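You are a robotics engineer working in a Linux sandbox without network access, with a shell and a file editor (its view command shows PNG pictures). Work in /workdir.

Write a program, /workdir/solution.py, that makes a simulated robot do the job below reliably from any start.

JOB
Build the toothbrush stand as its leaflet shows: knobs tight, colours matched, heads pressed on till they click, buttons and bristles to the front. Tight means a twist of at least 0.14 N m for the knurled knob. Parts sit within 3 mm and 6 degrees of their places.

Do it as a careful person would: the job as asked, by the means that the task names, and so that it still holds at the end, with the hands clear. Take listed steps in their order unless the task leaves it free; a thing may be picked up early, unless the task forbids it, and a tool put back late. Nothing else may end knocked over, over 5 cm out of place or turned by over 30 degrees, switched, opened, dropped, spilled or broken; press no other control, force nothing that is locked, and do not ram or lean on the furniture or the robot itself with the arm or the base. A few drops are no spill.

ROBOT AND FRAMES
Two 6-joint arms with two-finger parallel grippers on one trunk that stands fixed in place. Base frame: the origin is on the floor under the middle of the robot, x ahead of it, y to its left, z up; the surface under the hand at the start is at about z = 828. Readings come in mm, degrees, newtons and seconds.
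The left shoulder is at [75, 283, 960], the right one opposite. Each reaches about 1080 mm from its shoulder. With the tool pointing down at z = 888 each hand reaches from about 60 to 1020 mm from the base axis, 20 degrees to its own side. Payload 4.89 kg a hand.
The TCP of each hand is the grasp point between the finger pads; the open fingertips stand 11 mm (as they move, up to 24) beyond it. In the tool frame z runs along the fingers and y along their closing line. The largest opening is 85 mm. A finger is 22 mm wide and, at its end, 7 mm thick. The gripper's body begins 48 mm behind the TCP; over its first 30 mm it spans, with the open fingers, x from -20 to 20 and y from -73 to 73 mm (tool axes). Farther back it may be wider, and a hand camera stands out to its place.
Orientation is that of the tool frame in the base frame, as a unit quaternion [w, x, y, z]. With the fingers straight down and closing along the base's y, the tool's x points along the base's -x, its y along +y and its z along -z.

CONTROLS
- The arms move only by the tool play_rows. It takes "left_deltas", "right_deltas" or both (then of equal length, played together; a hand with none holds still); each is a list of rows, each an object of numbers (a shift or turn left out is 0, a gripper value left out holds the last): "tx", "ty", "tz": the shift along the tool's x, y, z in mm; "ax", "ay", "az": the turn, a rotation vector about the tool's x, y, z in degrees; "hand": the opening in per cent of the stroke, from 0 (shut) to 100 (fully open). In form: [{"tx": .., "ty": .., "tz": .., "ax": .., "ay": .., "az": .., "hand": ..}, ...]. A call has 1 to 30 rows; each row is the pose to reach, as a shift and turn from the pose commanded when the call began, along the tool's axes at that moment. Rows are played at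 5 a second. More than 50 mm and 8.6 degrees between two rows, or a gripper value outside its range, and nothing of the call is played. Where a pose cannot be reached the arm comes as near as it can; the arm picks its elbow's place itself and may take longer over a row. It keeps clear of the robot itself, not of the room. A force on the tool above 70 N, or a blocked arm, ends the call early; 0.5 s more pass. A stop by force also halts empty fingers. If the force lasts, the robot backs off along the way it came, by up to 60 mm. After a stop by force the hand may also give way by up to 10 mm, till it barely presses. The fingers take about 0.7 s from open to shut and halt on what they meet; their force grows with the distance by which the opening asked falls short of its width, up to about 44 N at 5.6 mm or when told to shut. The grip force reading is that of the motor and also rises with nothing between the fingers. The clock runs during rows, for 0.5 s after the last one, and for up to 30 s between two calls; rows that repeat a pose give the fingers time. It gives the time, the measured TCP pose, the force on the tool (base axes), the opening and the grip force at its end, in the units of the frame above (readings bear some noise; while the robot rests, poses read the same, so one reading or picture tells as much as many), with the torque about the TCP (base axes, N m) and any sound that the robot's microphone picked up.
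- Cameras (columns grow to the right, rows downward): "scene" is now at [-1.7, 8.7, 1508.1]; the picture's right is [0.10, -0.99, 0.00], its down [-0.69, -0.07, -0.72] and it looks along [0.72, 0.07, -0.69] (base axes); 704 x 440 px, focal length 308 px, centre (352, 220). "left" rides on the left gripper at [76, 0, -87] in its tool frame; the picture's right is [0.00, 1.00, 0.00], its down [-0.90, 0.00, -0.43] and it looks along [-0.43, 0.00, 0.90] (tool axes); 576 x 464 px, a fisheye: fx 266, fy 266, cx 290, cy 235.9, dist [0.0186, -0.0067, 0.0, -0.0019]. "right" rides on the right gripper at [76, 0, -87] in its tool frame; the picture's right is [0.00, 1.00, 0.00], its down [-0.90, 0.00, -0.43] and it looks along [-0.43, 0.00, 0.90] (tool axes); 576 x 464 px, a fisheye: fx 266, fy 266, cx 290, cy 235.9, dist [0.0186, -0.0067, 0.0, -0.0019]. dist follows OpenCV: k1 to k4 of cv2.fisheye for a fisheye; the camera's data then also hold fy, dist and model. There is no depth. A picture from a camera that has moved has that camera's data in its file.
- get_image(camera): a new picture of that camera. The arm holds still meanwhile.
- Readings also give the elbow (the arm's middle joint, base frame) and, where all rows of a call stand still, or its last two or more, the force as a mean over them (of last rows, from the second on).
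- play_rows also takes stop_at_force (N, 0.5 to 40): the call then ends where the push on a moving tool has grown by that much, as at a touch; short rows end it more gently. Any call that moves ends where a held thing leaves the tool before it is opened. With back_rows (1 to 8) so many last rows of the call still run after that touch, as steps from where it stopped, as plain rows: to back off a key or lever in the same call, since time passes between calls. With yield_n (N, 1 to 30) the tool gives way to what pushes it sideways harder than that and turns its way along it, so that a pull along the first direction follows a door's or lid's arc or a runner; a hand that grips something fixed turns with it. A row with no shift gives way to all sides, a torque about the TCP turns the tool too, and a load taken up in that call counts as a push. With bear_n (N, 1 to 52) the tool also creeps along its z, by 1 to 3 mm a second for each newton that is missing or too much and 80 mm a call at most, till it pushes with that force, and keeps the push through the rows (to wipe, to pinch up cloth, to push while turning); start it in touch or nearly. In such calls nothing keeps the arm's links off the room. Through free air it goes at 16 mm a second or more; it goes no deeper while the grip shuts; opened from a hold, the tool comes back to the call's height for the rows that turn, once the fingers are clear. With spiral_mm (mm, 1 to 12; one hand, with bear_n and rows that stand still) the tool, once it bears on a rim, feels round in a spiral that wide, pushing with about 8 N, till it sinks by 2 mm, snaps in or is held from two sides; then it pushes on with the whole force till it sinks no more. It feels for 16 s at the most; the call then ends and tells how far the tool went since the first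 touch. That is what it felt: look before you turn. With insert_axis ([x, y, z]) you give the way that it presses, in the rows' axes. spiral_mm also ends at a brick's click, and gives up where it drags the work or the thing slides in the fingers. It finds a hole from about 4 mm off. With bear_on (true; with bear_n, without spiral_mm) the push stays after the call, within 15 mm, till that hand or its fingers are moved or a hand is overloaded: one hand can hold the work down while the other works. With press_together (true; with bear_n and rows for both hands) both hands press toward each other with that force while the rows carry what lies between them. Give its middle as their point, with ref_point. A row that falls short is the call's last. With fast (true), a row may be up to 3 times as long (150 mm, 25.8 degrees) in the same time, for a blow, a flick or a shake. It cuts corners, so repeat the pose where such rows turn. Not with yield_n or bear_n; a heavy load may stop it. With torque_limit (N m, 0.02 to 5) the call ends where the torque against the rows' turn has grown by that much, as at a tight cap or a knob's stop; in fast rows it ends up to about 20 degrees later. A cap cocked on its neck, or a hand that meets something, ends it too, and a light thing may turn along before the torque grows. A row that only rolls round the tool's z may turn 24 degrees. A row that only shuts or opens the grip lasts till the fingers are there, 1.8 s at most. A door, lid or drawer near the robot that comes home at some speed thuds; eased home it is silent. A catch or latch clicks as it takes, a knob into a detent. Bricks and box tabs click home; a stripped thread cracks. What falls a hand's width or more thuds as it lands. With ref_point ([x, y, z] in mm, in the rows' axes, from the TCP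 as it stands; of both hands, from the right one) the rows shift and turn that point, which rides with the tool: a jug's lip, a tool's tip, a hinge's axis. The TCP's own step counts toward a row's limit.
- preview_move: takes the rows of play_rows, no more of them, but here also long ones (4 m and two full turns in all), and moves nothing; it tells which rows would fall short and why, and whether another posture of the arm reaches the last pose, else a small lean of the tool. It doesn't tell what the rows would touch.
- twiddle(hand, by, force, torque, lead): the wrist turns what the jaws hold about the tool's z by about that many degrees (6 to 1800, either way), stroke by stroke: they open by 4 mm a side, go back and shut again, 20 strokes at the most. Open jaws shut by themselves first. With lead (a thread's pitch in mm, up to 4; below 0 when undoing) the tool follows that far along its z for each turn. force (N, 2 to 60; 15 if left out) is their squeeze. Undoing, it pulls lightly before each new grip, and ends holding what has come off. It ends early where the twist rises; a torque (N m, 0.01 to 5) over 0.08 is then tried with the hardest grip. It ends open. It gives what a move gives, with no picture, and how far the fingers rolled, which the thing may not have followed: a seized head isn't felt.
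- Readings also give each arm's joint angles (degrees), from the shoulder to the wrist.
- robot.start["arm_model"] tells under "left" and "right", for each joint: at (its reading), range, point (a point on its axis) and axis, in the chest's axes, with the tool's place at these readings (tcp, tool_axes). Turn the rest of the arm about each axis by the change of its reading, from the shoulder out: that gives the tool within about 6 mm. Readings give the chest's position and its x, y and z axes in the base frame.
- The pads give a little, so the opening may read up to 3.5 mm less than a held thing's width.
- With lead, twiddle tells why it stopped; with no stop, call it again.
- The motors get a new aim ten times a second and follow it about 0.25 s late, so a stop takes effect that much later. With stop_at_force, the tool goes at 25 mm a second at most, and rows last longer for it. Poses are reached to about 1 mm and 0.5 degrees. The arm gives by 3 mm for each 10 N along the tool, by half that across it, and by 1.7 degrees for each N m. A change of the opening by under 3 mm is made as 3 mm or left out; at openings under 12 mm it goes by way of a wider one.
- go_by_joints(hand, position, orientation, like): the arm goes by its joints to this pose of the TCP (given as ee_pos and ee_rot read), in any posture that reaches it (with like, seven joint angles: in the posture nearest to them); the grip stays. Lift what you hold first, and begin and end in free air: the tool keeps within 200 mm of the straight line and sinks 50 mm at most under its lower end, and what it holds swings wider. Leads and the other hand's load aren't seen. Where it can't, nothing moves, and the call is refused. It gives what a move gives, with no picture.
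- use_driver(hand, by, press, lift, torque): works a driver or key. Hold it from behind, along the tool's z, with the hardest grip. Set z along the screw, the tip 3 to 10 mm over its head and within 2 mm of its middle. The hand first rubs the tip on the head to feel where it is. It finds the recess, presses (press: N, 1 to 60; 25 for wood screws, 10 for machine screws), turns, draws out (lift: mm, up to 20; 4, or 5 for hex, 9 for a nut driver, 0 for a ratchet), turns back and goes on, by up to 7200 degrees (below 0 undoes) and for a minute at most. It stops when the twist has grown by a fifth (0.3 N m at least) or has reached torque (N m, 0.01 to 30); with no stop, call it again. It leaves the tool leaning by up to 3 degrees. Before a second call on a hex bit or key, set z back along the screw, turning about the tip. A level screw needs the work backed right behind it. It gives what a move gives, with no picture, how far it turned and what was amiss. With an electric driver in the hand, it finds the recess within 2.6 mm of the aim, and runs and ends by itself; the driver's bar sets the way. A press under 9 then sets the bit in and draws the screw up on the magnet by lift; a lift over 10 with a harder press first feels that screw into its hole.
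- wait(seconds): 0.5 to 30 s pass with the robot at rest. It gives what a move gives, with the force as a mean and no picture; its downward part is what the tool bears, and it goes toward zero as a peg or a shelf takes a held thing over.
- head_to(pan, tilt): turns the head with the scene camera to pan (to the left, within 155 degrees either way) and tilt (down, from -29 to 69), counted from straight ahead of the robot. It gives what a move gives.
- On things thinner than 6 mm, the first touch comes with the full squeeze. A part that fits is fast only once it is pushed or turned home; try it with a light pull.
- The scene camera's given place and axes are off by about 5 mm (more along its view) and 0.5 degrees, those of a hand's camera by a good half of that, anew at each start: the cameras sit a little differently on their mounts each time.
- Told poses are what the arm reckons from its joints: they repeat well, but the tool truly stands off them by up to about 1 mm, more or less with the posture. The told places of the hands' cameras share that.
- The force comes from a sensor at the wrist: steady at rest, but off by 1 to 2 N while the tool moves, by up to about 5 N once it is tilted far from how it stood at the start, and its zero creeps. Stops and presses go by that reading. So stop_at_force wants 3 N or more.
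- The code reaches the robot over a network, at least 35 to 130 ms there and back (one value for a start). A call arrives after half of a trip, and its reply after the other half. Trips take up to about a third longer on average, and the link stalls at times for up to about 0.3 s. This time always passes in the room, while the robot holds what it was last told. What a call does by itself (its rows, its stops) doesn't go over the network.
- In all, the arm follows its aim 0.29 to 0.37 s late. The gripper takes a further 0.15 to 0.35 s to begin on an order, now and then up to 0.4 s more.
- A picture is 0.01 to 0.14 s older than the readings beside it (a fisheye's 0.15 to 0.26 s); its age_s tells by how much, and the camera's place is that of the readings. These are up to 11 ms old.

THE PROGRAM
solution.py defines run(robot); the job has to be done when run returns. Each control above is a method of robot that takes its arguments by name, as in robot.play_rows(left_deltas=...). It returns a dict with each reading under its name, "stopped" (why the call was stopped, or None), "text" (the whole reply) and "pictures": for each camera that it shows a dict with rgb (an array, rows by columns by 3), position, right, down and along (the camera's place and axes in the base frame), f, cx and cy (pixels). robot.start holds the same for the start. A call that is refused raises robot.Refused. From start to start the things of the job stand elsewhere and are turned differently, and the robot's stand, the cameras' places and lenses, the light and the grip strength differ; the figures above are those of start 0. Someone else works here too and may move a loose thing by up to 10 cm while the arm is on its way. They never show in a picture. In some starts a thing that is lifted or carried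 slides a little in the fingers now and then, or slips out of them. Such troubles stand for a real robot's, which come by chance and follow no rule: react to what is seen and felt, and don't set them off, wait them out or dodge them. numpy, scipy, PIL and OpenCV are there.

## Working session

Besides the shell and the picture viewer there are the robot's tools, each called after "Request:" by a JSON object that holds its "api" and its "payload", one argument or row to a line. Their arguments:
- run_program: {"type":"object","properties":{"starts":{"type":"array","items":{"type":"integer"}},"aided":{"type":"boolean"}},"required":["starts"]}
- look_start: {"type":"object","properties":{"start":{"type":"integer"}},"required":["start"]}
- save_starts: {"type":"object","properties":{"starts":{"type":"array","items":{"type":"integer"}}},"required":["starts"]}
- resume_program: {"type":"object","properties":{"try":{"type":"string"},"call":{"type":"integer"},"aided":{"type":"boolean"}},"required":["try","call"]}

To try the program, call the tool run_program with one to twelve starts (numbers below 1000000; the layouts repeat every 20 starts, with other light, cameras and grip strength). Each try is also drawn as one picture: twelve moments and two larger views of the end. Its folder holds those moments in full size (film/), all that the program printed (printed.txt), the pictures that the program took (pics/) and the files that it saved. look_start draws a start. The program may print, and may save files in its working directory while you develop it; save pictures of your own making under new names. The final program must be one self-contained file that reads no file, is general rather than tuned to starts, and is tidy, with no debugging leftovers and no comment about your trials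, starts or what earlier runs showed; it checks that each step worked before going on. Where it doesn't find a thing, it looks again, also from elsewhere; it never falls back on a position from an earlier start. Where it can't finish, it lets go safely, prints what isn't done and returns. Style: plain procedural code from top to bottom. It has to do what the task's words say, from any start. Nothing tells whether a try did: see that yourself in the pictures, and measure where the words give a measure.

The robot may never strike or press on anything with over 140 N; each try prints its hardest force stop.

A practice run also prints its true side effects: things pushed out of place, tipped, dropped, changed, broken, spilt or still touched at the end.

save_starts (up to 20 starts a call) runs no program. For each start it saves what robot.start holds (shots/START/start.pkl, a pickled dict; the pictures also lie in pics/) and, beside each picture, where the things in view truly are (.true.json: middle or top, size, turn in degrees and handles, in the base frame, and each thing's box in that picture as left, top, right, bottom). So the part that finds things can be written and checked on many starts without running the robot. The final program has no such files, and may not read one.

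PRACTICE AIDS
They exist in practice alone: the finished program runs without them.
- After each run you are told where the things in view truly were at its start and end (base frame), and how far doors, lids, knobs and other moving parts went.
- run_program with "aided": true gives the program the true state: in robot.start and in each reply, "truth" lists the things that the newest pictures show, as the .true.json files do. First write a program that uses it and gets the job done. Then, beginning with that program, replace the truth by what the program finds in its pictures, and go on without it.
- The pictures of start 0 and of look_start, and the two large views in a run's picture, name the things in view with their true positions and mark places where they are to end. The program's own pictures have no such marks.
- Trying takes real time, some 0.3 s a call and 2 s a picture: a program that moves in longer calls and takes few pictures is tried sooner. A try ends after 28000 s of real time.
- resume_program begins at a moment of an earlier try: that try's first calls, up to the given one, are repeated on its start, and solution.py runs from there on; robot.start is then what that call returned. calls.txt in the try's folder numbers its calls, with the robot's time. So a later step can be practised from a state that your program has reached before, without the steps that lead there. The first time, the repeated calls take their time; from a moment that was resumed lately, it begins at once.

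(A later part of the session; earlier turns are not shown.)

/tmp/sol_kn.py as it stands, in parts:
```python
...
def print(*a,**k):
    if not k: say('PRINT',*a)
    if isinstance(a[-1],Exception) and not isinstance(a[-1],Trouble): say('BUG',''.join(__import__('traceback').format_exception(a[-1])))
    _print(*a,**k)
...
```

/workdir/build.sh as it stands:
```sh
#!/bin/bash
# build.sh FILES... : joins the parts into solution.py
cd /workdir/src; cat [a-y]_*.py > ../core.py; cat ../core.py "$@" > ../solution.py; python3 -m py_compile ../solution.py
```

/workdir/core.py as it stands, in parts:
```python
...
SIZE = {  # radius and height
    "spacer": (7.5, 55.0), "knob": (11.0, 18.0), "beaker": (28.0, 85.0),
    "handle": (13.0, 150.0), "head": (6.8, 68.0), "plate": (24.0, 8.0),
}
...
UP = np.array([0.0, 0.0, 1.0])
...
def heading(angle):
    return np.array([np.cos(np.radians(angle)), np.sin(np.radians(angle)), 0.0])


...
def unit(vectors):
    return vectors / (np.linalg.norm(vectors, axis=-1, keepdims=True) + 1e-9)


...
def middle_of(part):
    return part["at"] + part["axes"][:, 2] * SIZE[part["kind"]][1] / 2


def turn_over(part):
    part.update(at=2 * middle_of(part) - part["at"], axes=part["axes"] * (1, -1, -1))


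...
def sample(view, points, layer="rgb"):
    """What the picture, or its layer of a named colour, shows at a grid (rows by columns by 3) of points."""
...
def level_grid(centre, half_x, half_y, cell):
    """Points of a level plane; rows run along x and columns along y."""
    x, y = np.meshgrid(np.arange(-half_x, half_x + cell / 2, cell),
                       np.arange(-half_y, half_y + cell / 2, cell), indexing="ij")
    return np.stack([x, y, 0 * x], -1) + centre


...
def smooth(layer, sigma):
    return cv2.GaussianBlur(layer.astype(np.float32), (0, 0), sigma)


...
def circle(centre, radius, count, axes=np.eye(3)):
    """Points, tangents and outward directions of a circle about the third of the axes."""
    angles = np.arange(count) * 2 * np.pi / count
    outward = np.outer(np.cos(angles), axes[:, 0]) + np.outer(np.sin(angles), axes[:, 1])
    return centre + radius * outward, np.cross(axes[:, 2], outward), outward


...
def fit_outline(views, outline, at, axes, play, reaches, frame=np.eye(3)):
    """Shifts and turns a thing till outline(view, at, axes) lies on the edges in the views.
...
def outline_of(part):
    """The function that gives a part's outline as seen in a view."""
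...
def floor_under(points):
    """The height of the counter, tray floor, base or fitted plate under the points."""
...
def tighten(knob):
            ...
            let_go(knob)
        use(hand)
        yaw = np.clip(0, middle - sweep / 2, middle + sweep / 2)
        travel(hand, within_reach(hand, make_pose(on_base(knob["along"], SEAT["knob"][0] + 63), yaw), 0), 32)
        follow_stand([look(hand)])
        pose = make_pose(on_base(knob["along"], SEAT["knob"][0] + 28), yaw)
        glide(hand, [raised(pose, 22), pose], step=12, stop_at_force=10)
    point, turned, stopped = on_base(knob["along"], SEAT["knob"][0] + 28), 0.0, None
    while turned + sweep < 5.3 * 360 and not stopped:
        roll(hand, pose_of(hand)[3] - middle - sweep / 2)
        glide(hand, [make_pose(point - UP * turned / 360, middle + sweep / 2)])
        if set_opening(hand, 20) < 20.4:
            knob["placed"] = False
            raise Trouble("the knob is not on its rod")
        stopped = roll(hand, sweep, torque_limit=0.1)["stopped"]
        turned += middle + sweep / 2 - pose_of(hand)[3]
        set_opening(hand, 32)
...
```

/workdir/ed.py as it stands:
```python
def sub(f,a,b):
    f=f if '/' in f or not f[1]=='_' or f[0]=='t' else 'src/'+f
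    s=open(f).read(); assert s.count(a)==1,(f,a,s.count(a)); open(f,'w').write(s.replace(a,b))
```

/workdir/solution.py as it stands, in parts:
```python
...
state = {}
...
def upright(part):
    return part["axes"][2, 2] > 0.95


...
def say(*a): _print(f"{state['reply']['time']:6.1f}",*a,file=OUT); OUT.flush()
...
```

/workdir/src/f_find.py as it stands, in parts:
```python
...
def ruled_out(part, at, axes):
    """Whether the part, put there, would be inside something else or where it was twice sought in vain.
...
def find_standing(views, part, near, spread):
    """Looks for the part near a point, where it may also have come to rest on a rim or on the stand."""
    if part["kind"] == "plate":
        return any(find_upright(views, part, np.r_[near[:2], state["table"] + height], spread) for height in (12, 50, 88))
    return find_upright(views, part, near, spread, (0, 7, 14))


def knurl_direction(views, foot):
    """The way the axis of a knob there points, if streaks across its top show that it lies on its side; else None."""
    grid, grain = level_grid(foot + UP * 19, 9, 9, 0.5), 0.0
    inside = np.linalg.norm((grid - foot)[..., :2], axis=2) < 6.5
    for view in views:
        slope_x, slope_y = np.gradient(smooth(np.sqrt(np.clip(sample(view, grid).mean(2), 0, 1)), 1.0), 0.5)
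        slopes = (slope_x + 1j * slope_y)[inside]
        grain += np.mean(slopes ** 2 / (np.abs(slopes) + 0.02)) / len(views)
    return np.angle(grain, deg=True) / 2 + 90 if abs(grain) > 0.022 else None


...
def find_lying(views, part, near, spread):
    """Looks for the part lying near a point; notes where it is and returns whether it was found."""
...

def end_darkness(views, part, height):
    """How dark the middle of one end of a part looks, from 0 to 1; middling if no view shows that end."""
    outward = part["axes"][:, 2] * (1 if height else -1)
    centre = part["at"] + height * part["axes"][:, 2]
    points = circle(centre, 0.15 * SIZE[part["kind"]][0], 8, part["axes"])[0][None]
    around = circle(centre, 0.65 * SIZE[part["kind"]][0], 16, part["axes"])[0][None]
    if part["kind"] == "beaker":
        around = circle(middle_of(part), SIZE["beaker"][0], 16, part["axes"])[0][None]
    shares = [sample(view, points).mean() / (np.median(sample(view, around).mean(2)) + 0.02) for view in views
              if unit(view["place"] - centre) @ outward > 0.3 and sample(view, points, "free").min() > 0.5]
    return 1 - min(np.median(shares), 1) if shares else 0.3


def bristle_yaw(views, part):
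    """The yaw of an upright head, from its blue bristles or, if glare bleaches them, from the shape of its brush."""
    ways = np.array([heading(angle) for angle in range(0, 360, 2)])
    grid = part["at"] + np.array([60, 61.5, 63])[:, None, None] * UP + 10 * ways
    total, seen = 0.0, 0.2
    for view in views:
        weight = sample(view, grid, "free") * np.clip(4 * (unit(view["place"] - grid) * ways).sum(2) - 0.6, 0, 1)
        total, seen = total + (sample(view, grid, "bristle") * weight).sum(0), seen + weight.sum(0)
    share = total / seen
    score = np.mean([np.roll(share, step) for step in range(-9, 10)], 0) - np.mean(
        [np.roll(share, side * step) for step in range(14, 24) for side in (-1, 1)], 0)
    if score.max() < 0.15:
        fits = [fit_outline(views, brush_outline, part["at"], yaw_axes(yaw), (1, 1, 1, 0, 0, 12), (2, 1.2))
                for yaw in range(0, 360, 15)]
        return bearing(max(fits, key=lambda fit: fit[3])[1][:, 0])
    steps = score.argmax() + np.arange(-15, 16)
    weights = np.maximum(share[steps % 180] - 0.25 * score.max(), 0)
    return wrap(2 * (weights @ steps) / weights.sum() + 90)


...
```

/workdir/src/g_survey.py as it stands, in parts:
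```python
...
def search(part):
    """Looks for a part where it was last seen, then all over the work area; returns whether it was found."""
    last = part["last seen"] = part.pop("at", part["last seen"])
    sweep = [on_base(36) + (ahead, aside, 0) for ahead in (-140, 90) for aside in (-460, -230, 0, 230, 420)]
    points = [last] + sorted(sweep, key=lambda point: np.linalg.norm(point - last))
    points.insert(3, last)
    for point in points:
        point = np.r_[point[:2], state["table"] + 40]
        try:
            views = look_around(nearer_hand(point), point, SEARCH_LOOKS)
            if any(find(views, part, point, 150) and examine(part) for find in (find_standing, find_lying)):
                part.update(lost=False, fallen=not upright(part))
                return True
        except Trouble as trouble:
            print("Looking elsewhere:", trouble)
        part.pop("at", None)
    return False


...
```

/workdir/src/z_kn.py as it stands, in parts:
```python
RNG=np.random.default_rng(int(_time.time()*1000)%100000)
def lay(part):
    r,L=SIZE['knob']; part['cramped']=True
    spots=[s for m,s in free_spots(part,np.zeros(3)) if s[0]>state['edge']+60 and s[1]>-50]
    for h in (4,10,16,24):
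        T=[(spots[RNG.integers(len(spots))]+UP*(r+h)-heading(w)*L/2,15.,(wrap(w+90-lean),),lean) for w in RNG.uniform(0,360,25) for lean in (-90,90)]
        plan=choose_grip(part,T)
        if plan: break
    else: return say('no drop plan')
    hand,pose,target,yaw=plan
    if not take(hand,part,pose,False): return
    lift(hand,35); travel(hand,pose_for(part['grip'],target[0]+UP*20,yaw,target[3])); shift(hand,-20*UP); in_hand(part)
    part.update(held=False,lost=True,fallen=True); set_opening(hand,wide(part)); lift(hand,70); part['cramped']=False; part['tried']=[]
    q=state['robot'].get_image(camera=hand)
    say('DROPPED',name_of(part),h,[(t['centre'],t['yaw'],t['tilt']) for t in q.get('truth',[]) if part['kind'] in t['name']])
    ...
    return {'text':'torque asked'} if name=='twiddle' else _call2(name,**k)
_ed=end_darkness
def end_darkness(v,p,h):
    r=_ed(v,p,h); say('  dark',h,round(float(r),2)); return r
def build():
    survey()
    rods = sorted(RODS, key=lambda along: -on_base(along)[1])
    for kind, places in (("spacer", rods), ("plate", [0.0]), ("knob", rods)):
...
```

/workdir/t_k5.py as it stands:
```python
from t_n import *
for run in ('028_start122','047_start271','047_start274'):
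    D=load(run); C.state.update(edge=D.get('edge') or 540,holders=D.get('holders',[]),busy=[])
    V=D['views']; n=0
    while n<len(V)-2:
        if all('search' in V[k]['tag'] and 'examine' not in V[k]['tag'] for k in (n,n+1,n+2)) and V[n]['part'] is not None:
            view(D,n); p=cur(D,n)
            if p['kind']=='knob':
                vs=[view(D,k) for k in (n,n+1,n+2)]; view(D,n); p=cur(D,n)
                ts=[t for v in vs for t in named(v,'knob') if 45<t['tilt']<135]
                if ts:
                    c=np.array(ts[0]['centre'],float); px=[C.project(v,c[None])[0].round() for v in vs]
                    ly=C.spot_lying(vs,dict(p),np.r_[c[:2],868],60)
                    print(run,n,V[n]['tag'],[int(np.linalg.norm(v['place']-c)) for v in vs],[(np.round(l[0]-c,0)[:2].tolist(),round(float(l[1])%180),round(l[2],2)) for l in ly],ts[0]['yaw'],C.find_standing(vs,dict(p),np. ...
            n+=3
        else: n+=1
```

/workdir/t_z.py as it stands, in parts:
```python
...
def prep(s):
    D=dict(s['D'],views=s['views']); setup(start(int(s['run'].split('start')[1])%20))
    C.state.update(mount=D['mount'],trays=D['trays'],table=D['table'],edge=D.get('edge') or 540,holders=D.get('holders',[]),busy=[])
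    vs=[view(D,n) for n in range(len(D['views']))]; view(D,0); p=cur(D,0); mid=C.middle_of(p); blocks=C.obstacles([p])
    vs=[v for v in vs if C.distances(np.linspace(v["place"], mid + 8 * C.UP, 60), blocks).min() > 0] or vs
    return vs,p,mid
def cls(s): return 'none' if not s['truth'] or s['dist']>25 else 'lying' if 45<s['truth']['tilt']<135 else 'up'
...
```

View /workdir/v/a.png

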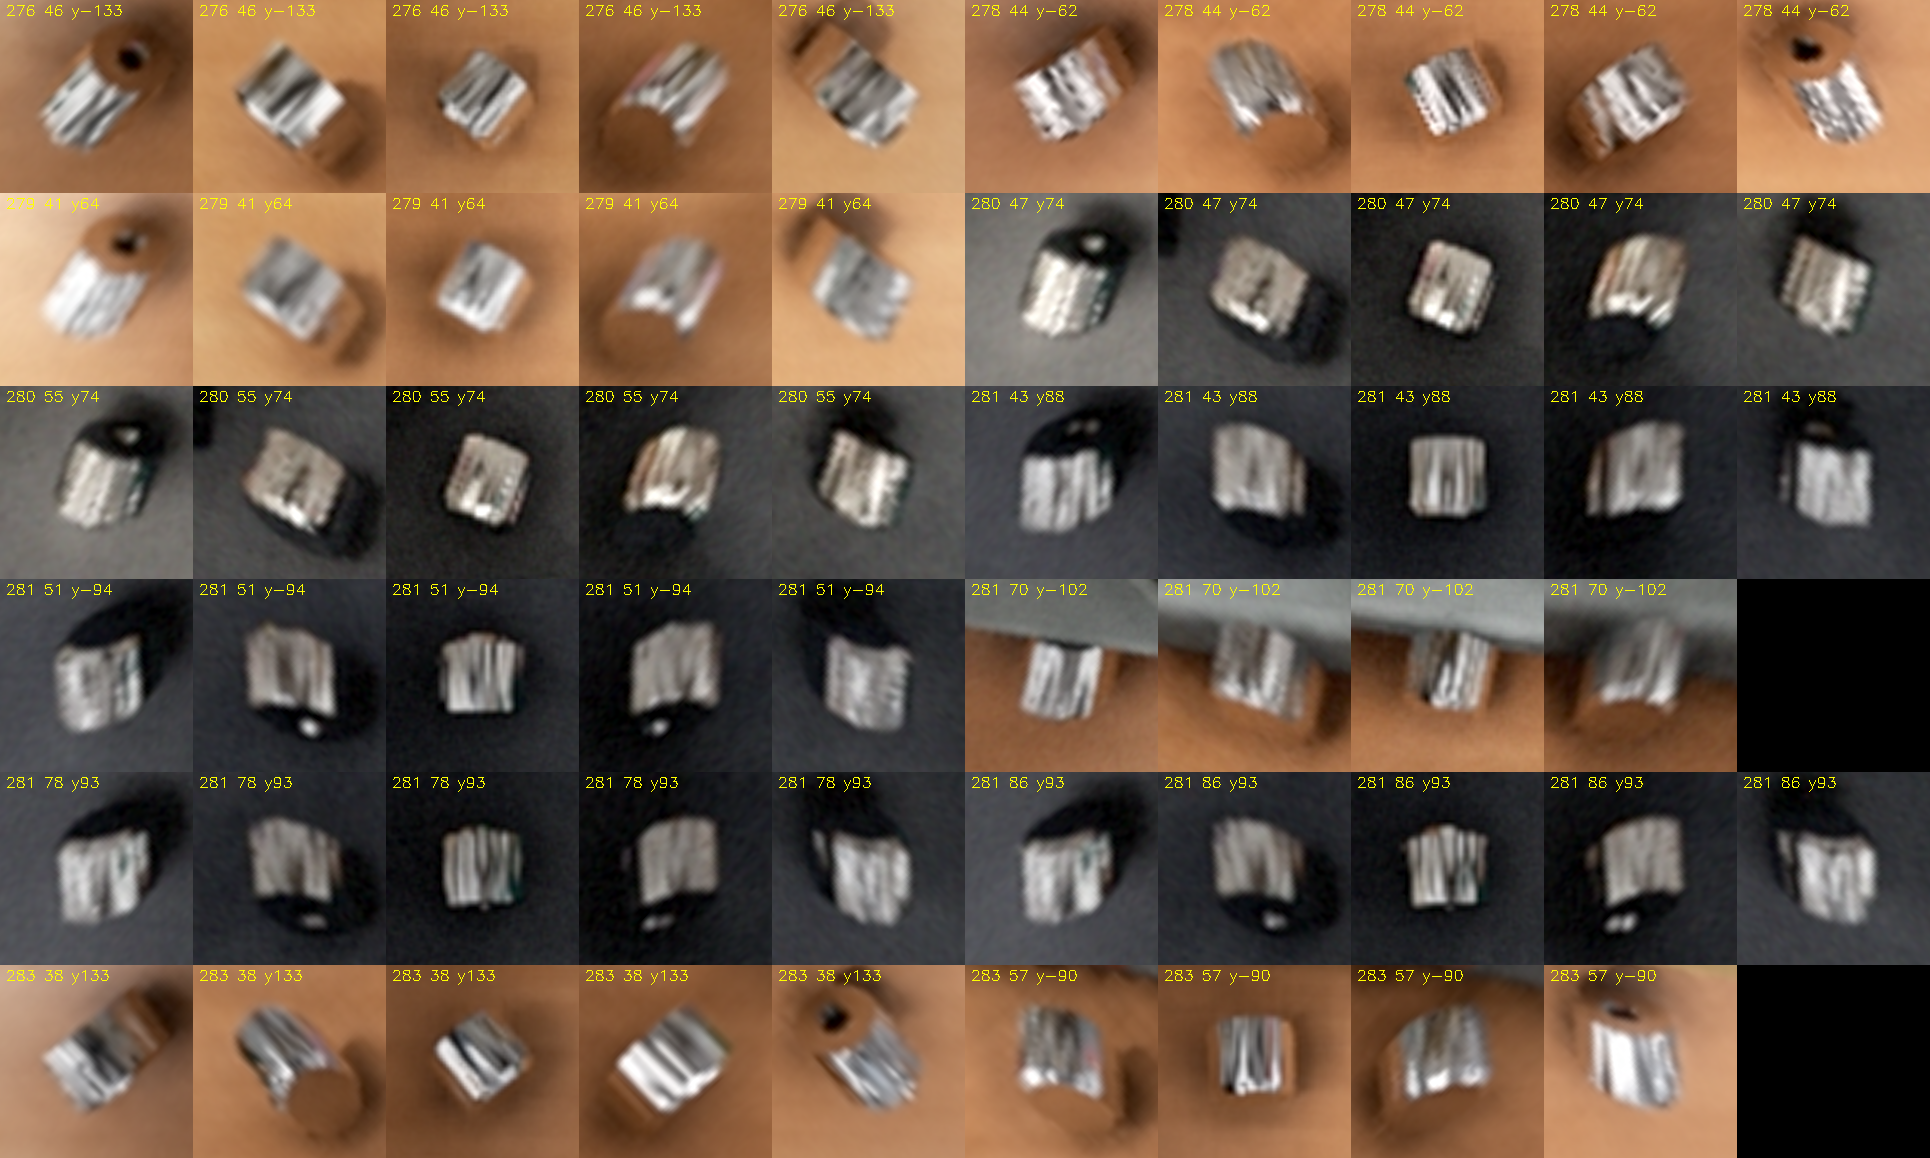

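```bash
cd /workdir && cat > t_k8.py <<'EOF'
from t_z import *
def feats(views,foot):
    grid=C.level_grid(foot+C.UP*19,9,9,.5); inside=np.linalg.norm((grid-foot)[...,:2],axis=2)<6.5; G=[];R=[]
    for v in views:
        im=C.smooth(np.sqrt(np.clip(C.sample(v,grid).mean(2),0,1)),1.0); gx,gy=np.gradient(im,.5); G.append((gx+1j*gy)[inside]); R.append(im[inside].mean())
    g=np.concatenate(G); m=np.mean(g**2/(abs(g)+.02)); u=np.mean(g**2/(abs(g)**2+.01**2))
    return round(float(abs(m))*100,2),round(float(abs(g).mean())*100,2),round(float(np.median(abs(g)))*100,2),round(float(abs(u)),2),round((np.degrees(np.angle(u))/2+90)%180)
out=[]
for s in S:
    if s['kind']!='knob' or cls(s)=='none': continue
    vs,p,mid=prep(s); t=s['truth']; c=np.array(t['centre'],float); foot=np.r_[c[:2],C.floor_under(c)]
    f,ax,share,_=C.fit_outline(vs,C.outline_of(dict(p,axes=np.eye(3))),foot,np.eye(3),(8,8,0,0,0,0),(3,1.5))
    out.append((cls(s)+('D' if t['tilt']>135 else ''),round(float(share),2),feats(vs,f),s['run'],s['ns'][0],round((t['yaw']+90)%180),t['tilt'],len(vs)))
for o in sorted([o for o in out if o[0]=='lying'],key=lambda o:o[2][3]): print(*o)
up=[o for o in out if o[0]!='lying']; print(len(up))
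for key in (lambda o:-o[2][3],lambda o:-o[2][2],lambda o:o[1]):
    for o in sorted(up,key=key)[:5]: print(*o)
    print()
EOF
python t_k8.py
```

```text
lying 0.49 (0.87, 3.67, 2.97, 0.28, 145) 050_start279 41 154 86 5
lying 0.49 (2.17, 5.58, 4.4, 0.33, 162) 050_start280 47 164 86 5
lying 0.48 (2.18, 5.58, 4.41, 0.33, 159) 050_start280 55 164 86 5
lying 0.49 (1.71, 4.34, 3.53, 0.34, 177) 050_start281 78 3 90 5
lying 0.44 (2.1, 4.65, 3.7, 0.35, 6) 050_start281 51 176 86 5
lying 0.54 (1.92, 4.72, 3.92, 0.36, 180) 050_start281 86 3 90 5
lying 0.49 (2.21, 4.78, 3.86, 0.37, 176) 050_start281 43 178 90 5
lying 0.47 (3.2, 6.57, 5.07, 0.38, 163) 047_start271 120 165 86 5
lying 0.46 (2.8, 5.89, 4.59, 0.39, 162) 047_start271 162 165 86 5
lying 0.5 (2.48, 5.43, 4.44, 0.39, 2) 050_start283 57 0 86 4
lying 0.56 (3.46, 7.25, 5.95, 0.42, 149) 047_start271 107 152 86 5
lying 0.49 (3.22, 6.17, 4.77, 0.43, 165) 050_start281 70 168 90 4
lying 0.54 (3.64, 6.42, 4.46, 0.44, 149) 047_start271 91 151 86 5
lying 0.49 (3.71, 7.45, 6.49, 0.46, 149) 047_start271 99 152 86 5
lying 0.48 (4.27, 7.67, 6.15, 0.46, 33) 050_start278 44 28 90 5
lying 0.35 (3.4, 6.06, 4.95, 0.48, 85) 028_start122 62 176 86 5
lying 0.49 (4.14, 7.15, 5.46, 0.48, 42) 050_start283 38 43 86 5
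lying 0.44 (4.45, 7.24, 5.45, 0.52, 84) 028_start122 70 176 86 4
lying 0.51 (4.35, 7.13, 6.06, 0.52, 138) 050_start276 46 137 86 5
lying 0.53 (4.84, 7.56, 6.15, 0.53, 90) 028_start122 49 86 86 4
58
up 0.68 (1.66, 2.61, 0.79, 0.28, 135) 032_start213 46 178 0 5
up 0.69 (1.59, 2.57, 0.8, 0.26, 136) 032_start213 54 178 0 5
up 0.82 (0.13, 0.65, 0.46, 0.15, 61) 045_start4 51 69 0 5
up 0.64 (0.13, 0.75, 0.54, 0.14, 120) 047_start268 76 151 0 4
up 0.77 (0.46, 1.73, 0.78, 0.12, 135) 040_start223 39 171 0 4

up 0.73 (0.43, 2.18, 1.42, 0.04, 173) 028_start125 61 149 0 5
up 0.39 (0.1, 1.61, 0.83, 0.04, 10) 047_start271 141 48 0 5
up 0.77 (0.43, 1.6, 0.81, 0.1, 126) 024_start102 38 176 0 4
up 0.69 (1.59, 2.57, 0.8, 0.26, 136) 032_start213 54 178 0 5
up 0.68 (1.66, 2.61, 0.79, 0.28, 135) 032_start213 46 178 0 5

up 0.34 (0.11, 1.56, 0.72, 0.04, 24) 050_start281 109 52 0 5
up 0.37 (0.11, 1.57, 0.66, 0.0, 99) 050_start281 120 52 0 5
up 0.39 (0.1, 1.61, 0.83, 0.04, 10) 047_start271 141 48 0 5
up 0.41 (0.04, 1.1, 0.49, 0.07, 82) 047_start271 184 48 0 5
up 0.43 (0.12, 0.96, 0.36, 0.02, 15) 030_start140 84 97 0 5
```

```bash
cd /workdir && python - <<'EOF'
from ed import sub
sub('f_find.py','''    grid, grain = level_grid(foot + UP * 19, 9, 9, 0.5), 0.0
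    inside = np.linalg.norm((grid - foot)[..., :2], axis=2) < 6.5
    for view in views:
        slope_x, slope_y = np.gradient(smooth(np.sqrt(np.clip(sample(view, grid).mean(2), 0, 1)), 1.0), 0.5)
        slopes = (slope_x + 1j * slope_y)[inside]
        grain += np.mean(slopes ** 2 / (np.abs(slopes) + 0.02)) / len(views)
    return np.angle(grain, deg=True) / 2 + 90 if abs(grain) > 0.022 else None
''','''    grid, slopes = level_grid(foot + UP * 19, 9, 9, 0.5), np.zeros(0)
    inside = np.linalg.norm((grid - foot)[..., :2], axis=2) < 6.5
    for view in views:
        slope_x, slope_y = np.gradient(smooth(np.sqrt(np.clip(sample(view, grid).mean(2), 0, 1)), 1.0), 0.5)
        slopes = np.r_[slopes, (slope_x + 1j * slope_y)[inside]]
    grain = np.mean(slopes ** 2 / (np.abs(slopes) ** 2 + 1e-4))
    return np.angle(grain, deg=True) / 2 + 90 if np.median(np.abs(slopes)) > 0.02 else None
''')
EOF
./build.sh dev.txt; cat > t_k9.py <<'EOF'
from t_z import *
def spot(views,part,height,R=5.):
    outward = part["axes"][:, 2] * (1 if height else -1); centre = part["at"] + height * part["axes"][:, 2]
    flat=C.level_grid(np.zeros(3),6,6,.5); inside=np.linalg.norm(flat,axis=2)<R; grid=centre+flat@part['axes'].T; out=[]
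    for v in views:
        f=C.unit(v["place"] - centre) @ outward
        if f>0.3 and C.sample(v,grid,'free').min()>.5:
            im=np.sqrt(np.clip(C.smooth(C.sample(v,grid).mean(2),1.5),0,1))[inside]; out.append((round(float(np.ptp(im)),2),round(float(f),2)))
    return out
out=[]
for s in S:
    if s['kind']!='knob' or cls(s)=='none': continue
    vs,p,mid=prep(s); t=s['truth']; p.pop('missed',None)
    if cls(s)=='lying':
        p['at']=p['at']+(np.array(t['centre'])-mid)*(1,1,0)
        if not C.find_lying(vs,p,C.middle_of(p),10): print('notfound',s['run'],s['ns'][0]); continue
        true_axis=C.heading(t['yaw']-90)
        if p['axes'][:,2]@true_axis<0: C.turn_over(p)
        print('L',s['run'],s['ns'][0],np.round(C.middle_of(p)-t['centre'],1).tolist(),'foot',spot(vs,p,0),'top',spot(vs,p,18),[round(float(C.end_darkness(vs,p,h)),2) for h in (0,18)])
    elif C.find_standing(vs,p,mid,25):
        out.append((round(float(np.median([a for a,b in spot(vs,p,18)] or [0])),2),s['run'],s['ns'][0],t['tilt'],[a for a,b in spot(vs,p,18)],round(float(C.end_darkness(vs,p,18)),2)))
for o in sorted(out)[-9:]: print(*o)
EOF
python t_k9.py
```

```text
L 028_start122 49 [1.3, -1.3, 0.1] foot [(0.43, 0.44), (0.34, 0.46)] top [(0.04, 0.48)] [0.0, 0.29]
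L 028_start122 62 [-1.9, 0.9, 0.1] foot [(0.15, 0.41), (0.22, 0.48)] top [(0.18, 0.43), (0.07, 0.51)] [0.85, 0.09]
L 028_start122 70 [-1.9, 0.9, 0.1] foot [(0.15, 0.42), (0.24, 0.47)] top [(0.06, 0.51)] [0.8, 0.03]
L 047_start271 91 [0.8, -0.1, -0.4] foot [(0.06, 0.66)] top [] [0.33, 0.3]
L 047_start271 99 [-0.0, -0.1, -0.4] foot [(0.05, 0.66)] top [(0.33, 0.49)] [0.05, 0.33]
L 047_start271 107 [-0.0, -0.4, -0.4] foot [(0.04, 0.66)] top [(0.32, 0.49)] [0.1, 0.25]
L 047_start271 120 [0.1, 0.5, -0.4] foot [(0.06, 0.3), (0.04, 0.59)] top [(0.29, 0.41)] [0.08, 0.7]
L 047_start271 162 [1.1, -0.1, -0.4] foot [(0.05, 0.58)] top [(0.3, 0.59)] [0.11, 0.47]
L 050_start276 46 [0.3, 0.7, 0.3] foot [(0.38, 0.7)] top [(0.06, 0.7)] [0.77, 0.11]
L 050_start278 44 [0.9, -1.2, 1.0] foot [(0.53, 0.64)] top [(0.06, 0.67)] [0.93, 0.04]
L 050_start279 41 [0.8, 1.0, 0.6] foot [(0.1, 0.68)] top [(0.41, 0.67)] [0.07, 0.74]
L 050_start280 47 [0.6, -0.2, 0.5] foot [(0.07, 0.61)] top [(0.58, 0.47)] [0.2, 0.0]
L 050_start280 55 [0.3, -0.7, 0.5] foot [(0.07, 0.63)] top [(0.54, 0.49)] [0.31, 0.0]
L 050_start281 43 [1.1, -0.3, -0.0] foot [(0.14, 0.43), (0.14, 0.5)] top [(0.41, 0.5), (0.29, 0.38)] [0.56, 0.0]
L 050_start281 51 [0.4, 0.4, -0.0] foot [(0.11, 0.41), (0.18, 0.52)] top [(0.81, 0.49), (0.64, 0.41)] [0.31, 0.0]
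L 050_start281 70 [0.8, -0.7, -0.0] foot [(0.03, 0.44)] top [(0.09, 0.31), (0.03, 0.59)] [0.05, 0.07]
L 050_start281 78 [0.6, 0.5, -0.0] foot [(0.51, 0.42), (0.54, 0.49)] top [(0.16, 0.47), (0.12, 0.44)] [0.0, 0.36]
L 050_start281 86 [0.4, 0.1, -0.0] foot [(0.51, 0.44), (0.68, 0.47)] top [(0.11, 0.45), (0.13, 0.46)] [0.0, 0.46]
L 050_start283 38 [0.6, -0.1, 0.2] foot [(0.03, 0.7)] top [(0.43, 0.67)] [0.05, 0.83]
L 050_start283 57 [1.2, 0.4, 0.2] foot [(0.3, 0.48)] top [(0.03, 0.5), (0.04, 0.46)] [0.36, 0.06]
0.05 030_start143 52 0 [0.05, 0.04, 0.07, 0.05, 0.02] 0.04
0.06 024_start102 38 0 [0.3, 0.03, 0.09, 0.01] 0.05
0.06 024_start106 48 0 [0.03, 0.08, 0.01, 0.09] 0.08
0.06 032_start151 40 0 [0.04, 0.07, 0.01, 0.14] 0.04
0.07 040_start223 39 0 [0.02, 0.13, 0.29, 0.02] 0.21
0.07 043_start240 50 0 [0.03, 0.1, 0.01, 0.23] 0.11
0.09 032_start213 54 0 [0.54, 0.02, 0.09, 0.53, 0.01] 0.06
0.1 032_start213 46 0 [0.55, 0.01, 0.1, 0.54, 0.01] 0.09
0.17 028_start125 61 0 [0.29, 0.03, 0.09, 0.21, 0.17] 0.05
```

```bash
cd /workdir && python - <<'EOF'
from ed import sub
s=open('src/f_find.py').read()
a=s.index('def end_darkness'); b=s.index('def bristle_yaw')
s=s[:a]+'''def openness(views, part, height):
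    """How much one end of a knob or beaker looks like the open one, from 0 to 1; middling if no view shows that end."""
    outward = part["axes"][:, 2] * (1 if height else -1)
    centre, marks = part["at"] + height * part["axes"][:, 2], []
    face = centre + level_grid(np.zeros(3), 4, 4, 0.5) @ part["axes"].T
    wall = circle(middle_of(part), SIZE[part["kind"]][0], 16, part["axes"])[0][None]
    for view in views:
        if unit(view["place"] - centre) @ outward > 0.3 and sample(view, face, "free").min() > 0.5:
            shades = np.clip(smooth(sample(view, face).mean(2), 1.5), 0, 1)
            if part["kind"] == "knob":  # its hole stands out, dark or bright
                marks.append(1.3 * np.ptp(np.sqrt(shades)))
            else:  # its inside is darker than its wall
                marks.append(1 - min(shades.mean() / (np.median(sample(view, wall).mean(2)) + 0.02), 1))
    return np.median(marks) if marks else 0.3


'''+s[b:]
open('src/f_find.py','w').write(s)
sub('g_survey.py','end_darkness(views','openness(views')
sub('z_kn.py','''_ed=end_darkness
def end_darkness(''','''_ed=openness
def openness(''')
EOF
./build.sh dev.txt; cat > t_k9.py <<'EOF'
from t_z import *
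out=[]
for s in S:
    if s['kind']!='knob' or cls(s)=='none': continue
    vs,p,mid=prep(s); t=s['truth']; p.pop('missed',None)
    if cls(s)=='lying':
        p['at']=p['at']+(np.array(t['centre'])-mid)*(1,1,0)
        if not C.find_lying(vs,p,C.middle_of(p),10): print('notfound',s['run'],s['ns'][0]); continue
        print(sorted([round(float(C.openness(vs,p,h)),2) for h in (0,18)]),end=' ')
    else:
        q=copy.deepcopy(p)
        if C.find_lying(vs,p,mid,25): print('\nLYING?',s['run'],s['ns'][0],np.round(C.middle_of(p)),t['centre']); p.update(q)
        if C.find_standing(vs,p,mid,25): out.append((round(float(C.openness(vs,p,18)),2),s['run'],s['ns'][0],t['tilt']))
print(); print(sorted(out)[-6:]); print([(s['run'],s['ns'][0],s['kind'],s['dist']) for s in S if s['truth'] and s['truth']['tilt']>135])
for s in S:
    if s['kind']=='knob' and cls(s)=='none':
        vs,p,mid=prep(s); p.pop('missed',None)
        if C.find_lying(vs,p,mid,25): print('FALSE',s['run'],s['ns'][0],np.round(C.middle_of(p)),s['truth'] and s['truth']['centre'])
EOF
python t_k9.py
```

```text
[0.04, 0.5] [0.15, 0.2] [0.06, 0.23] [0.08, 0.3] [0.05, 0.44] [0.05, 0.42] [0.06, 0.38] [0.06, 0.38] 
LYING? 047_start274 71 [604. 365. 843.] [621.0, 389.0, 841.0]

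LYING? 047_start274 79 [604. 366. 843.] [621.0, 389.0, 841.0]

LYING? 047_start274 87 [604. 366. 843.] [621.0, 389.0, 841.0]

LYING? 047_start274 95 [604. 365. 843.] [621.0, 389.0, 841.0]

LYING? 047_start274 103 [604. 366. 843.] [621.0, 389.0, 841.0]

LYING? 047_start274 111 [604. 366. 843.] [621.0, 389.0, 841.0]

LYING? 047_start274 119 [604. 366. 843.] [621.0, 389.0, 841.0]

LYING? 047_start274 127 [604. 366. 843.] [621.0, 389.0, 841.0]

LYING? 047_start274 135 [604. 366. 843.] [621.0, 389.0, 841.0]

LYING? 047_start274 143 [604. 366. 843.] [621.0, 389.0, 841.0]

LYING? 047_start274 151 [604. 366. 843.] [621.0, 389.0, 841.0]

LYING? 047_start274 159 [604. 366. 843.] [621.0, 389.0, 841.0]
[0.08, 0.5] [0.07, 0.71] [0.1, 0.53] [0.08, 0.76] [0.1, 0.67] [0.12, 0.45] [0.18, 0.97] [0.04, 0.05] [0.18, 0.72] [0.13, 0.82] [0.03, 0.56] [0.04, 0.37] 
[(0.07, '032_start151', 40, 0), (0.08, '043_start240', 50, 0), (0.09, '032_start213', 54, 0), (0.1, '040_start223', 39, 0), (0.12, '032_start213', 46, 0), (0.21, '028_start125', 61, 0)]
[('047_start272', 44, 'spacer', np.float64(1.1217380744863854)), ('050_start279', 66, 'knob', np.float64(91.75842027530975)), ('050_start279', 80, 'knob', np.float64(177.9422326344938))]
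FALSE 047_start271 210 [680.   4. 839.] [679.0, 4.0, 839.0]
FALSE 050_start279 66 [739. 238. 925.] [738.0, 238.0, 922.0]
```

```bash
cd /workdir && python - <<'EOF'
from ed import sub
sub('f_find.py','if np.median(np.abs(slopes)) > 0.02 else None','if abs(grain) > 0.17 and np.median(np.abs(slopes)) > 0.02 else None')
EOF
./build.sh dev.txt; cat > t_k10.py <<'EOF'
from t_z import *
src=open('t_k8.py').read(); exec(src[src.index('def feats'):src.index('out=[]')])
for s in S:
    if s['run']=='050_start279' and s['ns'][0] in (66,):
        vs,p,mid=prep(s); p.pop('missed',None); c=np.array(s['truth']['centre'],float); foot=np.r_[c[:2],C.floor_under(c)]
        print(feats(vs,foot),C.find_lying(vs,p,c,25),C.find_standing(vs,p,c,25),p['at'],C.openness(vs,p,18),C.ruled_out(p,foot,np.eye(3)))
EOF
python t_k10.py; sed -i "s/for run in (.*/for run in ('028_start122','047_start271','050_start279','050_start280','050_start281','050_start276','050_start283'):/; s/C.find_standing(vs,dict(p),np.r_\[c\[:2\],868\],60))/C.find_standing(vs,dict(p,missed=[]),np.r_[c[:2],868],60))/" t_k5.py; python t_k5.py | sed 's/look_around.search//; s/np.float64//' | awk 'NR>22' | head -50
```

```text
(0.52, 7.48, 3.83, 0.05, 16) False False [701.5958818  210.86676309 833.26208339] 0.24990946 False
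047_start271 181  [295, 314, 314] [([-0.0, 1.0], 162, (0.58))] 75.0 True
047_start271 194  [354, 313, 341] [([2.0, 1.0], 147, (0.6))] 75.0 True
047_start271 207  [349, 330, 407] [([1.0, -1.0], 164, (0.73))] 75.0 True
047_start271 220  [394, 389, 477] [] 75.0 True
050_start279 38  [320, 305, 299] [([0.0, -0.0], 151, (0.55))] 64.0 True
050_start280 44  [314, 301, 294] [([0.0, -1.0], 152, (0.65))] 74.0 True
050_start280 52  [318, 302, 297] [([0.0, -1.0], 156, (0.61))] 74.0 True
050_start280 60  [318, 301, 298] [([-0.0, -2.0], 147, (0.63))] 59.0 True
050_start280 68  [323, 292, 385] [([0.0, -1.0], 156, (0.59))] 59.0 True
050_start280 71  [321, 345, 256] [([-1.0, -1.0], 147, (0.57))] 59.0 True
050_start280 79  [318, 301, 298] [([0.0, -1.0], 143, (0.58))] 59.0 True
050_start280 82  [442, 362, 430] [] 59.0 True
050_start280 85  [451, 406, 382] [([-3.0, -3.0], 170, (0.67))] 59.0 True
050_start280 93  [457, 507, 338] [] 59.0 True
050_start280 96  [555, 550, 441] [] 59.0 True
050_start280 104  [648, 586, 744] [] 59.0 True
050_start280 107  [722, 623, 796] [] 59.0 True
050_start280 115  [859, 792, 963] [] 59.0 False
050_start280 118  [914, 821, 1004] [] 59.0 True
050_start281 40  [319, 306, 301] [([1.0, -0.0], 0, (0.67))] 88.0 True
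050_start281 48  [321, 306, 301] [([0.0, 1.0], 4, (0.64))] -94.0 True
050_start281 67  [307, 309, 295] [([1.0, -0.0], 160, (0.52))] -102.0 True
050_start281 75  [321, 306, 301] [([1.0, 0.0], 4, (0.63))] 93.0 True
050_start281 83  [324, 308, 303] [([0.0, 1.0], 180, (0.7))] 93.0 True
050_start281 91  [325, 308, 304] [([0.0, 1.0], 2, (0.67))] 92.0 True
050_start281 94  [305, 305, 367] [([-0.0, 1.0], 4, (0.56))] 92.0 True
050_start281 97  [313, 351, 256] [([0.0, 0.0], 7, (0.69))] 92.0 True
050_start281 100  [324, 306, 305] [([0.0, 1.0], 4, (0.67))] 92.0 True
050_start281 103  [413, 341, 409] [] 92.0 True
050_start281 106  [418, 382, 352] [] 92.0 True
050_start281 114  [446, 501, 331] [] 92.0 False
050_start281 117  [525, 528, 408] [] 92.0 True
050_start281 125  [632, 581, 730] [] 92.0 True
050_start281 128  [691, 599, 767] [] 92.0 True
050_start281 131  [845, 787, 950] [] 92.0 False
050_start281 134  [889, 802, 979] [] 92.0 False
050_start276 43  [324, 311, 303] [([-0.0, -0.0], 138, (0.59))] -133.0 True
050_start283 35  [319, 303, 302] [([1.0, 0.0], 35, (0.64))] 133.0 True
050_start283 54  [319, 304, 301] [([2.0, 0.0], 1, (0.6))] -90.0 True
```

```bash
cd /workdir && python - <<'EOF'
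from ed import sub
sub('g_survey.py','''    for point in points:
        point = np.r_[point[:2], state["table"] + 40]
''','''    for number, point in enumerate(points + [last]):
        if number == len(points):  # it is nowhere else, so where it was sought in vain counts again
            part["missed"] = []
        point = np.r_[point[:2], state["table"] + 40]
''')
sub('z_kn.py','''    r=_ed(v,p,h); say('  dark',h,round(float(r),2)); return r
''','''    r=_ed(v,p,h); say('  dark',h,round(float(r),2))
    if h and p['kind']=='knob' and not upright(p) and p.pop('devflip',False): say('  FLIP'); return 0. if r>state['DEVFOOT'] else 9.
    state['DEVFOOT']=r; return r
''')
sub('z_kn.py','''part['cramped']=False; part['tried']=[]''','''part['cramped']=False; part['tried']=[]; part['devflip']=RNG.random()<.4''')
EOF
./build.sh dev.txt z_kn.py && sed -i "s/turned + sweep < 5.3 \* 360/turned < 300/" solution.py; cat >> t_k10.py <<'EOF'
        p.update(at=foot,axes=np.eye(3)); print(C.openness(vs,p,18))
EOF
python t_k10.py
```

```text
(0.52, 7.48, 3.83, 0.05, 16) False False [701.5958818  210.86676309 833.26208339] 0.24990946 False
0.6557888
```

Request:
{"api": "run_program", "payload": {
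  "starts": [279,280,281,284],
  "aided": true
}}

```text
start 279: the program ran to its end; ended at 276 s after 152 calls; force stops 0; side effects: none; picture: runs/051_start279/film.png
truly, at the start (base frame, mm): toothbrush stand base middle [756.0, 86.0, 876.0], turned -89.0 degrees; spacer tube middle [653.0, 287.0, 859.0], turned -26.0 degrees; spacer tube middle [646.0, 400.0, 859.0], turned 180.0 degrees; bamboo rack plate middle [784.0, 415.0, 850.0], turned -86.0 degrees; rinsing beaker middle [714.0, 376.0, 874.0], turned 91.0 degrees; blue brush handle middle [761.0, -280.0, 907.0], turned -93.0 degrees; pink brush handle middle [768.0, -156.0, 907.0], turned -93.0 degrees; green brush handle middle [758.0, -342.0, 907.0], turned -93.0 degrees; orange brush handle middle [765.0, -218.0, 907.0], turned -93.0 degrees; knurled knob middle [662.0, 436.0, 841.0], turned -86.0 degrees; knurled knob middle [717.0, 440.0, 841.0], turned -86.0 degrees; blue brush head middle [668.0, -213.0, 866.0], turned -93.0 degrees; pink brush head middle [661.0, -337.0, 866.0], turned -93.0 degrees; green brush head middle [671.0, -151.0, 866.0], turned -93.0 degrees; orange brush head middle [664.0, -275.0, 866.0], turned -93.0 degrees; toothbrush tray middle [713.0, -246.0, 841.0], turned -93.0 degrees
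truly, at the end (base frame, mm): toothbrush stand base middle [756.0, 86.0, 876.0], turned -89.0 degrees; spacer tube middle [753.0, 228.0, 877.0], turned -25.0 degrees; spacer tube middle [758.0, 16.0, 877.0], turned -180.0 degrees; bamboo rack plate middle [755.0, 122.0, 909.0], turned -89.0 degrees; rinsing beaker middle [714.0, 376.0, 874.0], turned 91.0 degrees; blue brush handle middle [761.0, -280.0, 907.0], turned -93.0 degrees; pink brush handle middle [768.0, -156.0, 907.0], turned -93.0 degrees; green brush handle middle [758.0, -342.0, 907.0], turned -93.0 degrees; orange brush handle middle [765.0, -218.0, 907.0], turned -93.0 degrees; knurled knob middle [758.0, 16.0, 927.0], turned -40.0 degrees; knurled knob middle [753.0, 228.0, 927.0], turned -82.0 degrees; blue brush head middle [668.0, -213.0, 866.0], turned -93.0 degrees; pink brush head middle [661.0, -337.0, 866.0], turned -93.0 degrees; green brush head middle [671.0, -151.0, 866.0], turned -93.0 degrees; orange brush head middle [664.0, -275.0, 866.0], turned -93.0 degrees
Not done: blue handle, pink handle, green handle, orange handle, blue head, pink head, green head, orange head, beaker

start 280: the program ran to its end; ended at 456 s after 225 calls; force stops 0; side effects: none; picture: runs/051_start280/film.png
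truly, at the start (base frame, mm): toothbrush stand base middle [659.0, 78.0, 876.0], turned -86.0 degrees; spacer tube middle [650.0, 508.0, 859.0], turned -160.0 degrees; spacer tube middle [627.0, 396.0, 859.0], turned 177.0 degrees; bamboo rack plate middle [743.0, 390.0, 850.0], turned -94.0 degrees; rinsing beaker middle [632.0, 307.0, 874.0], turned 148.0 degrees; blue brush handle middle [699.0, -291.0, 907.0], turned -88.0 degrees; pink brush handle middle [694.0, -168.0, 907.0], turned -88.0 degrees; green brush handle middle [702.0, -353.0, 907.0], turned -88.0 degrees; orange brush handle middle [696.0, -229.0, 907.0], turned -88.0 degrees; knurled knob middle [625.0, 428.0, 841.0], turned -94.0 degrees; knurled knob middle [680.0, 424.0, 841.0], turned -94.0 degrees; blue brush head middle [599.0, -234.0, 866.0], turned -88.0 degrees; pink brush head middle [605.0, -357.0, 866.0], turned -88.0 degrees; green brush head middle [597.0, -172.0, 866.0], turned -88.0 degrees; orange brush head middle [602.0, -296.0, 866.0], turned -88.0 degrees; stand parts tray middle [678.0, 394.0, 837.0], turned -94.0 degrees
truly, at the end (base frame, mm): toothbrush stand base middle [658.0, 79.0, 876.0], turned -86.0 degrees; spacer tube middle [649.0, 220.0, 877.0], turned -175.0 degrees; spacer tube middle [663.0, 8.0, 877.0], turned 177.0 degrees; bamboo rack plate middle [656.0, 115.0, 909.0], turned -86.0 degrees; rinsing beaker middle [654.0, 328.0, 874.0], turned 149.0 degrees; blue brush handle middle [699.0, -291.0, 907.0], turned -88.0 degrees; pink brush handle middle [694.0, -168.0, 907.0], turned -88.0 degrees; green brush handle middle [702.0, -353.0, 907.0], turned -88.0 degrees; orange brush handle middle [696.0, -229.0, 907.0], turned -88.0 degrees;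 knurled knob middle [663.0, 9.0, 927.0], turned -46.0 degrees; knurled knob middle [649.0, 220.0, 927.0], turned 106.0 degrees; blue brush head middle [599.0, -234.0, 866.0], turned -88.0 degrees; pink brush head middle [605.0, -357.0, 866.0], turned -88.0 degrees; green brush head middle [597.0, -172.0, 866.0], turned -88.0 degrees; orange brush head middle [602.0, -296.0, 866.0], turned -88.0 degrees; stand parts tray middle [678.0, 394.0, 837.0], turned -94.0 degrees
Not done: blue handle, pink handle, green handle, orange handle, blue head, pink head, green head, orange head, beaker

start 281: the program ran to its end; ended at 589 s after 324 calls; force stops 0; side effects: none; picture: runs/051_start281/film.png
truly, at the start (base frame, mm): toothbrush stand base middle [698.0, 24.0, 876.0], turned -98.0 degrees; spacer tube middle [699.0, 336.0, 859.0], turned -21.0 degrees; spacer tube middle [712.0, 416.0, 859.0], turned -11.0 degrees; bamboo rack plate middle [789.0, 356.0, 850.0], turned -87.0 degrees; rinsing beaker middle [684.0, 265.0, 874.0], turned 55.0 degrees; blue brush handle middle [755.0, -346.0, 907.0], turned -91.0 degrees; pink brush handle middle [756.0, -222.0, 907.0], turned -91.0 degrees; green brush handle middle [754.0, -408.0, 907.0], turned -91.0 degrees; orange brush handle middle [756.0, -284.0, 907.0], turned -91.0 degrees; knurled knob middle [674.0, 394.0, 841.0], turned 22.0 degrees; knurled knob middle [722.0, 382.0, 841.0], turned -87.0 degrees; blue brush head middle [659.0, -282.0, 866.0], turned -91.0 degrees; pink brush head middle [657.0, -406.0, 866.0], turned -91.0 degrees; green brush head middle [659.0, -220.0, 866.0], turned -91.0 degrees; orange brush head middle [658.0, -344.0, 866.0], turned -91.0 degrees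; toothbrush tray middle [705.0, -314.0, 841.0], turned -91.0 degrees
truly, at the end (base frame, mm): toothbrush stand base middle [699.0, 24.0, 876.0], turned -98.0 degrees; spacer tube middle [689.0, -45.0, 877.0], turned -35.0 degrees; spacer tube middle [719.0, 165.0, 877.0], turned -10.0 degrees; bamboo rack plate middle [704.0, 59.0, 909.0], turned -98.0 degrees; rinsing beaker middle [684.0, 265.0, 874.0], turned 55.0 degrees; blue brush handle middle [755.0, -346.0, 907.0], turned -91.0 degrees; pink brush handle middle [756.0, -222.0, 907.0], turned -91.0 degrees; green brush handle middle [754.0, -408.0, 907.0], turned -91.0 degrees; orange brush handle middle [756.0, -284.0, 907.0], turned -91.0 degrees; knurled knob middle [671.0, -46.0, 922.0], turned 123.0 degrees; knurled knob middle [719.0, 164.0, 927.0], turned -38.0 degrees; blue brush head middle [659.0, -282.0, 866.0], turned -91.0 degrees; pink brush head middle [657.0, -406.0, 866.0], turned -91.0 degrees; green brush head middle [659.0, -220.0, 866.0], turned -91.0 degrees; orange brush head middle [658.0, -344.0, 866.0], turned -91.0 degrees
truly, parts that move: ultraviolet box lid turns from 0 (shut) to 100 (open) degrees: -0 at the start, -0 to -0 on the way, -0 at the end; ultraviolet box start button slides from 0 (shut) to 3 (open) mm: -0 at the start, -0 to -0 on the way, -0 at the end
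Mishap: the knob does not go into its place
Not done: knob, blue handle, pink handle, green handle, orange handle, blue head, pink head, green head, orange head, beaker

start 284: the program ran to its end; ended at 436 s after 217 calls; force stops 0; side effects: none; picture: runs/051_start284/film.png
truly, at the start (base frame, mm): toothbrush stand base middle [840.0, -65.0, 876.0], turned -97.0 degrees; spacer tube middle [723.0, 373.0, 859.0], turned 148.0 degrees; spacer tube middle [784.0, 355.0, 859.0], turned -117.0 degrees; bamboo rack plate middle [873.0, 252.0, 850.0], turned -92.0 degrees; rinsing beaker middle [781.0, 157.0, 874.0], turned -8.0 degrees; blue brush handle middle [871.0, -433.0, 907.0], turned -88.0 degrees; pink brush handle middle [868.0, -309.0, 907.0], turned -88.0 degrees; green brush handle middle [873.0, -495.0, 907.0], turned -88.0 degrees; orange brush handle middle [869.0, -371.0, 907.0], turned -88.0 degrees; knurled knob middle [760.0, 266.0, 841.0], turned -27.0 degrees; knurled knob middle [806.0, 270.0, 841.0], turned 80.0 degrees; blue brush head middle [773.0, -374.0, 866.0], turned -88.0 degrees; pink brush head middle [776.0, -498.0, 866.0], turned -88.0 degrees; green brush head middle [771.0, -312.0, 866.0], turned -88.0 degrees; orange brush head middle [774.0, -436.0, 866.0], turned -88.0 degrees; toothbrush tray middle [820.0, -403.0, 841.0], turned -88.0 degrees
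truly, at the end (base frame, mm): toothbrush stand base middle [840.0, -65.0, 876.0], turned -97.0 degrees; spacer tube middle [832.0, -134.0, 877.0], turned 149.0 degrees; spacer tube middle [858.0, 76.0, 877.0], turned -117.0 degrees; bamboo rack plate middle [845.0, -29.0, 909.0], turned -97.0 degrees; rinsing beaker middle [781.0, 157.0, 874.0], turned -8.0 degrees; blue brush handle middle [871.0, -433.0, 907.0], turned -88.0 degrees; pink brush handle middle [868.0, -309.0, 907.0], turned -88.0 degrees; green brush handle middle [873.0, -495.0, 907.0], turned -88.0 degrees; orange brush handle middle [869.0, -371.0, 907.0], turned -88.0 degrees; knurled knob middle [831.0, -134.0, 927.0], turned 49.0 degrees; knurled knob middle [857.0, 76.0, 927.0], turned 134.0 degrees; blue brush head middle [773.0, -374.0, 866.0], turned -88.0 degrees; pink brush head middle [776.0, -498.0, 866.0], turned -88.0 degrees; green brush head middle [771.0, -312.0, 866.0], turned -88.0 degrees; orange brush head middle [774.0, -436.0, 866.0], turned -88.0 degrees
Not done: blue handle, pink handle, green handle, orange handle, blue head, pink head, green head, orange head, beaker
```

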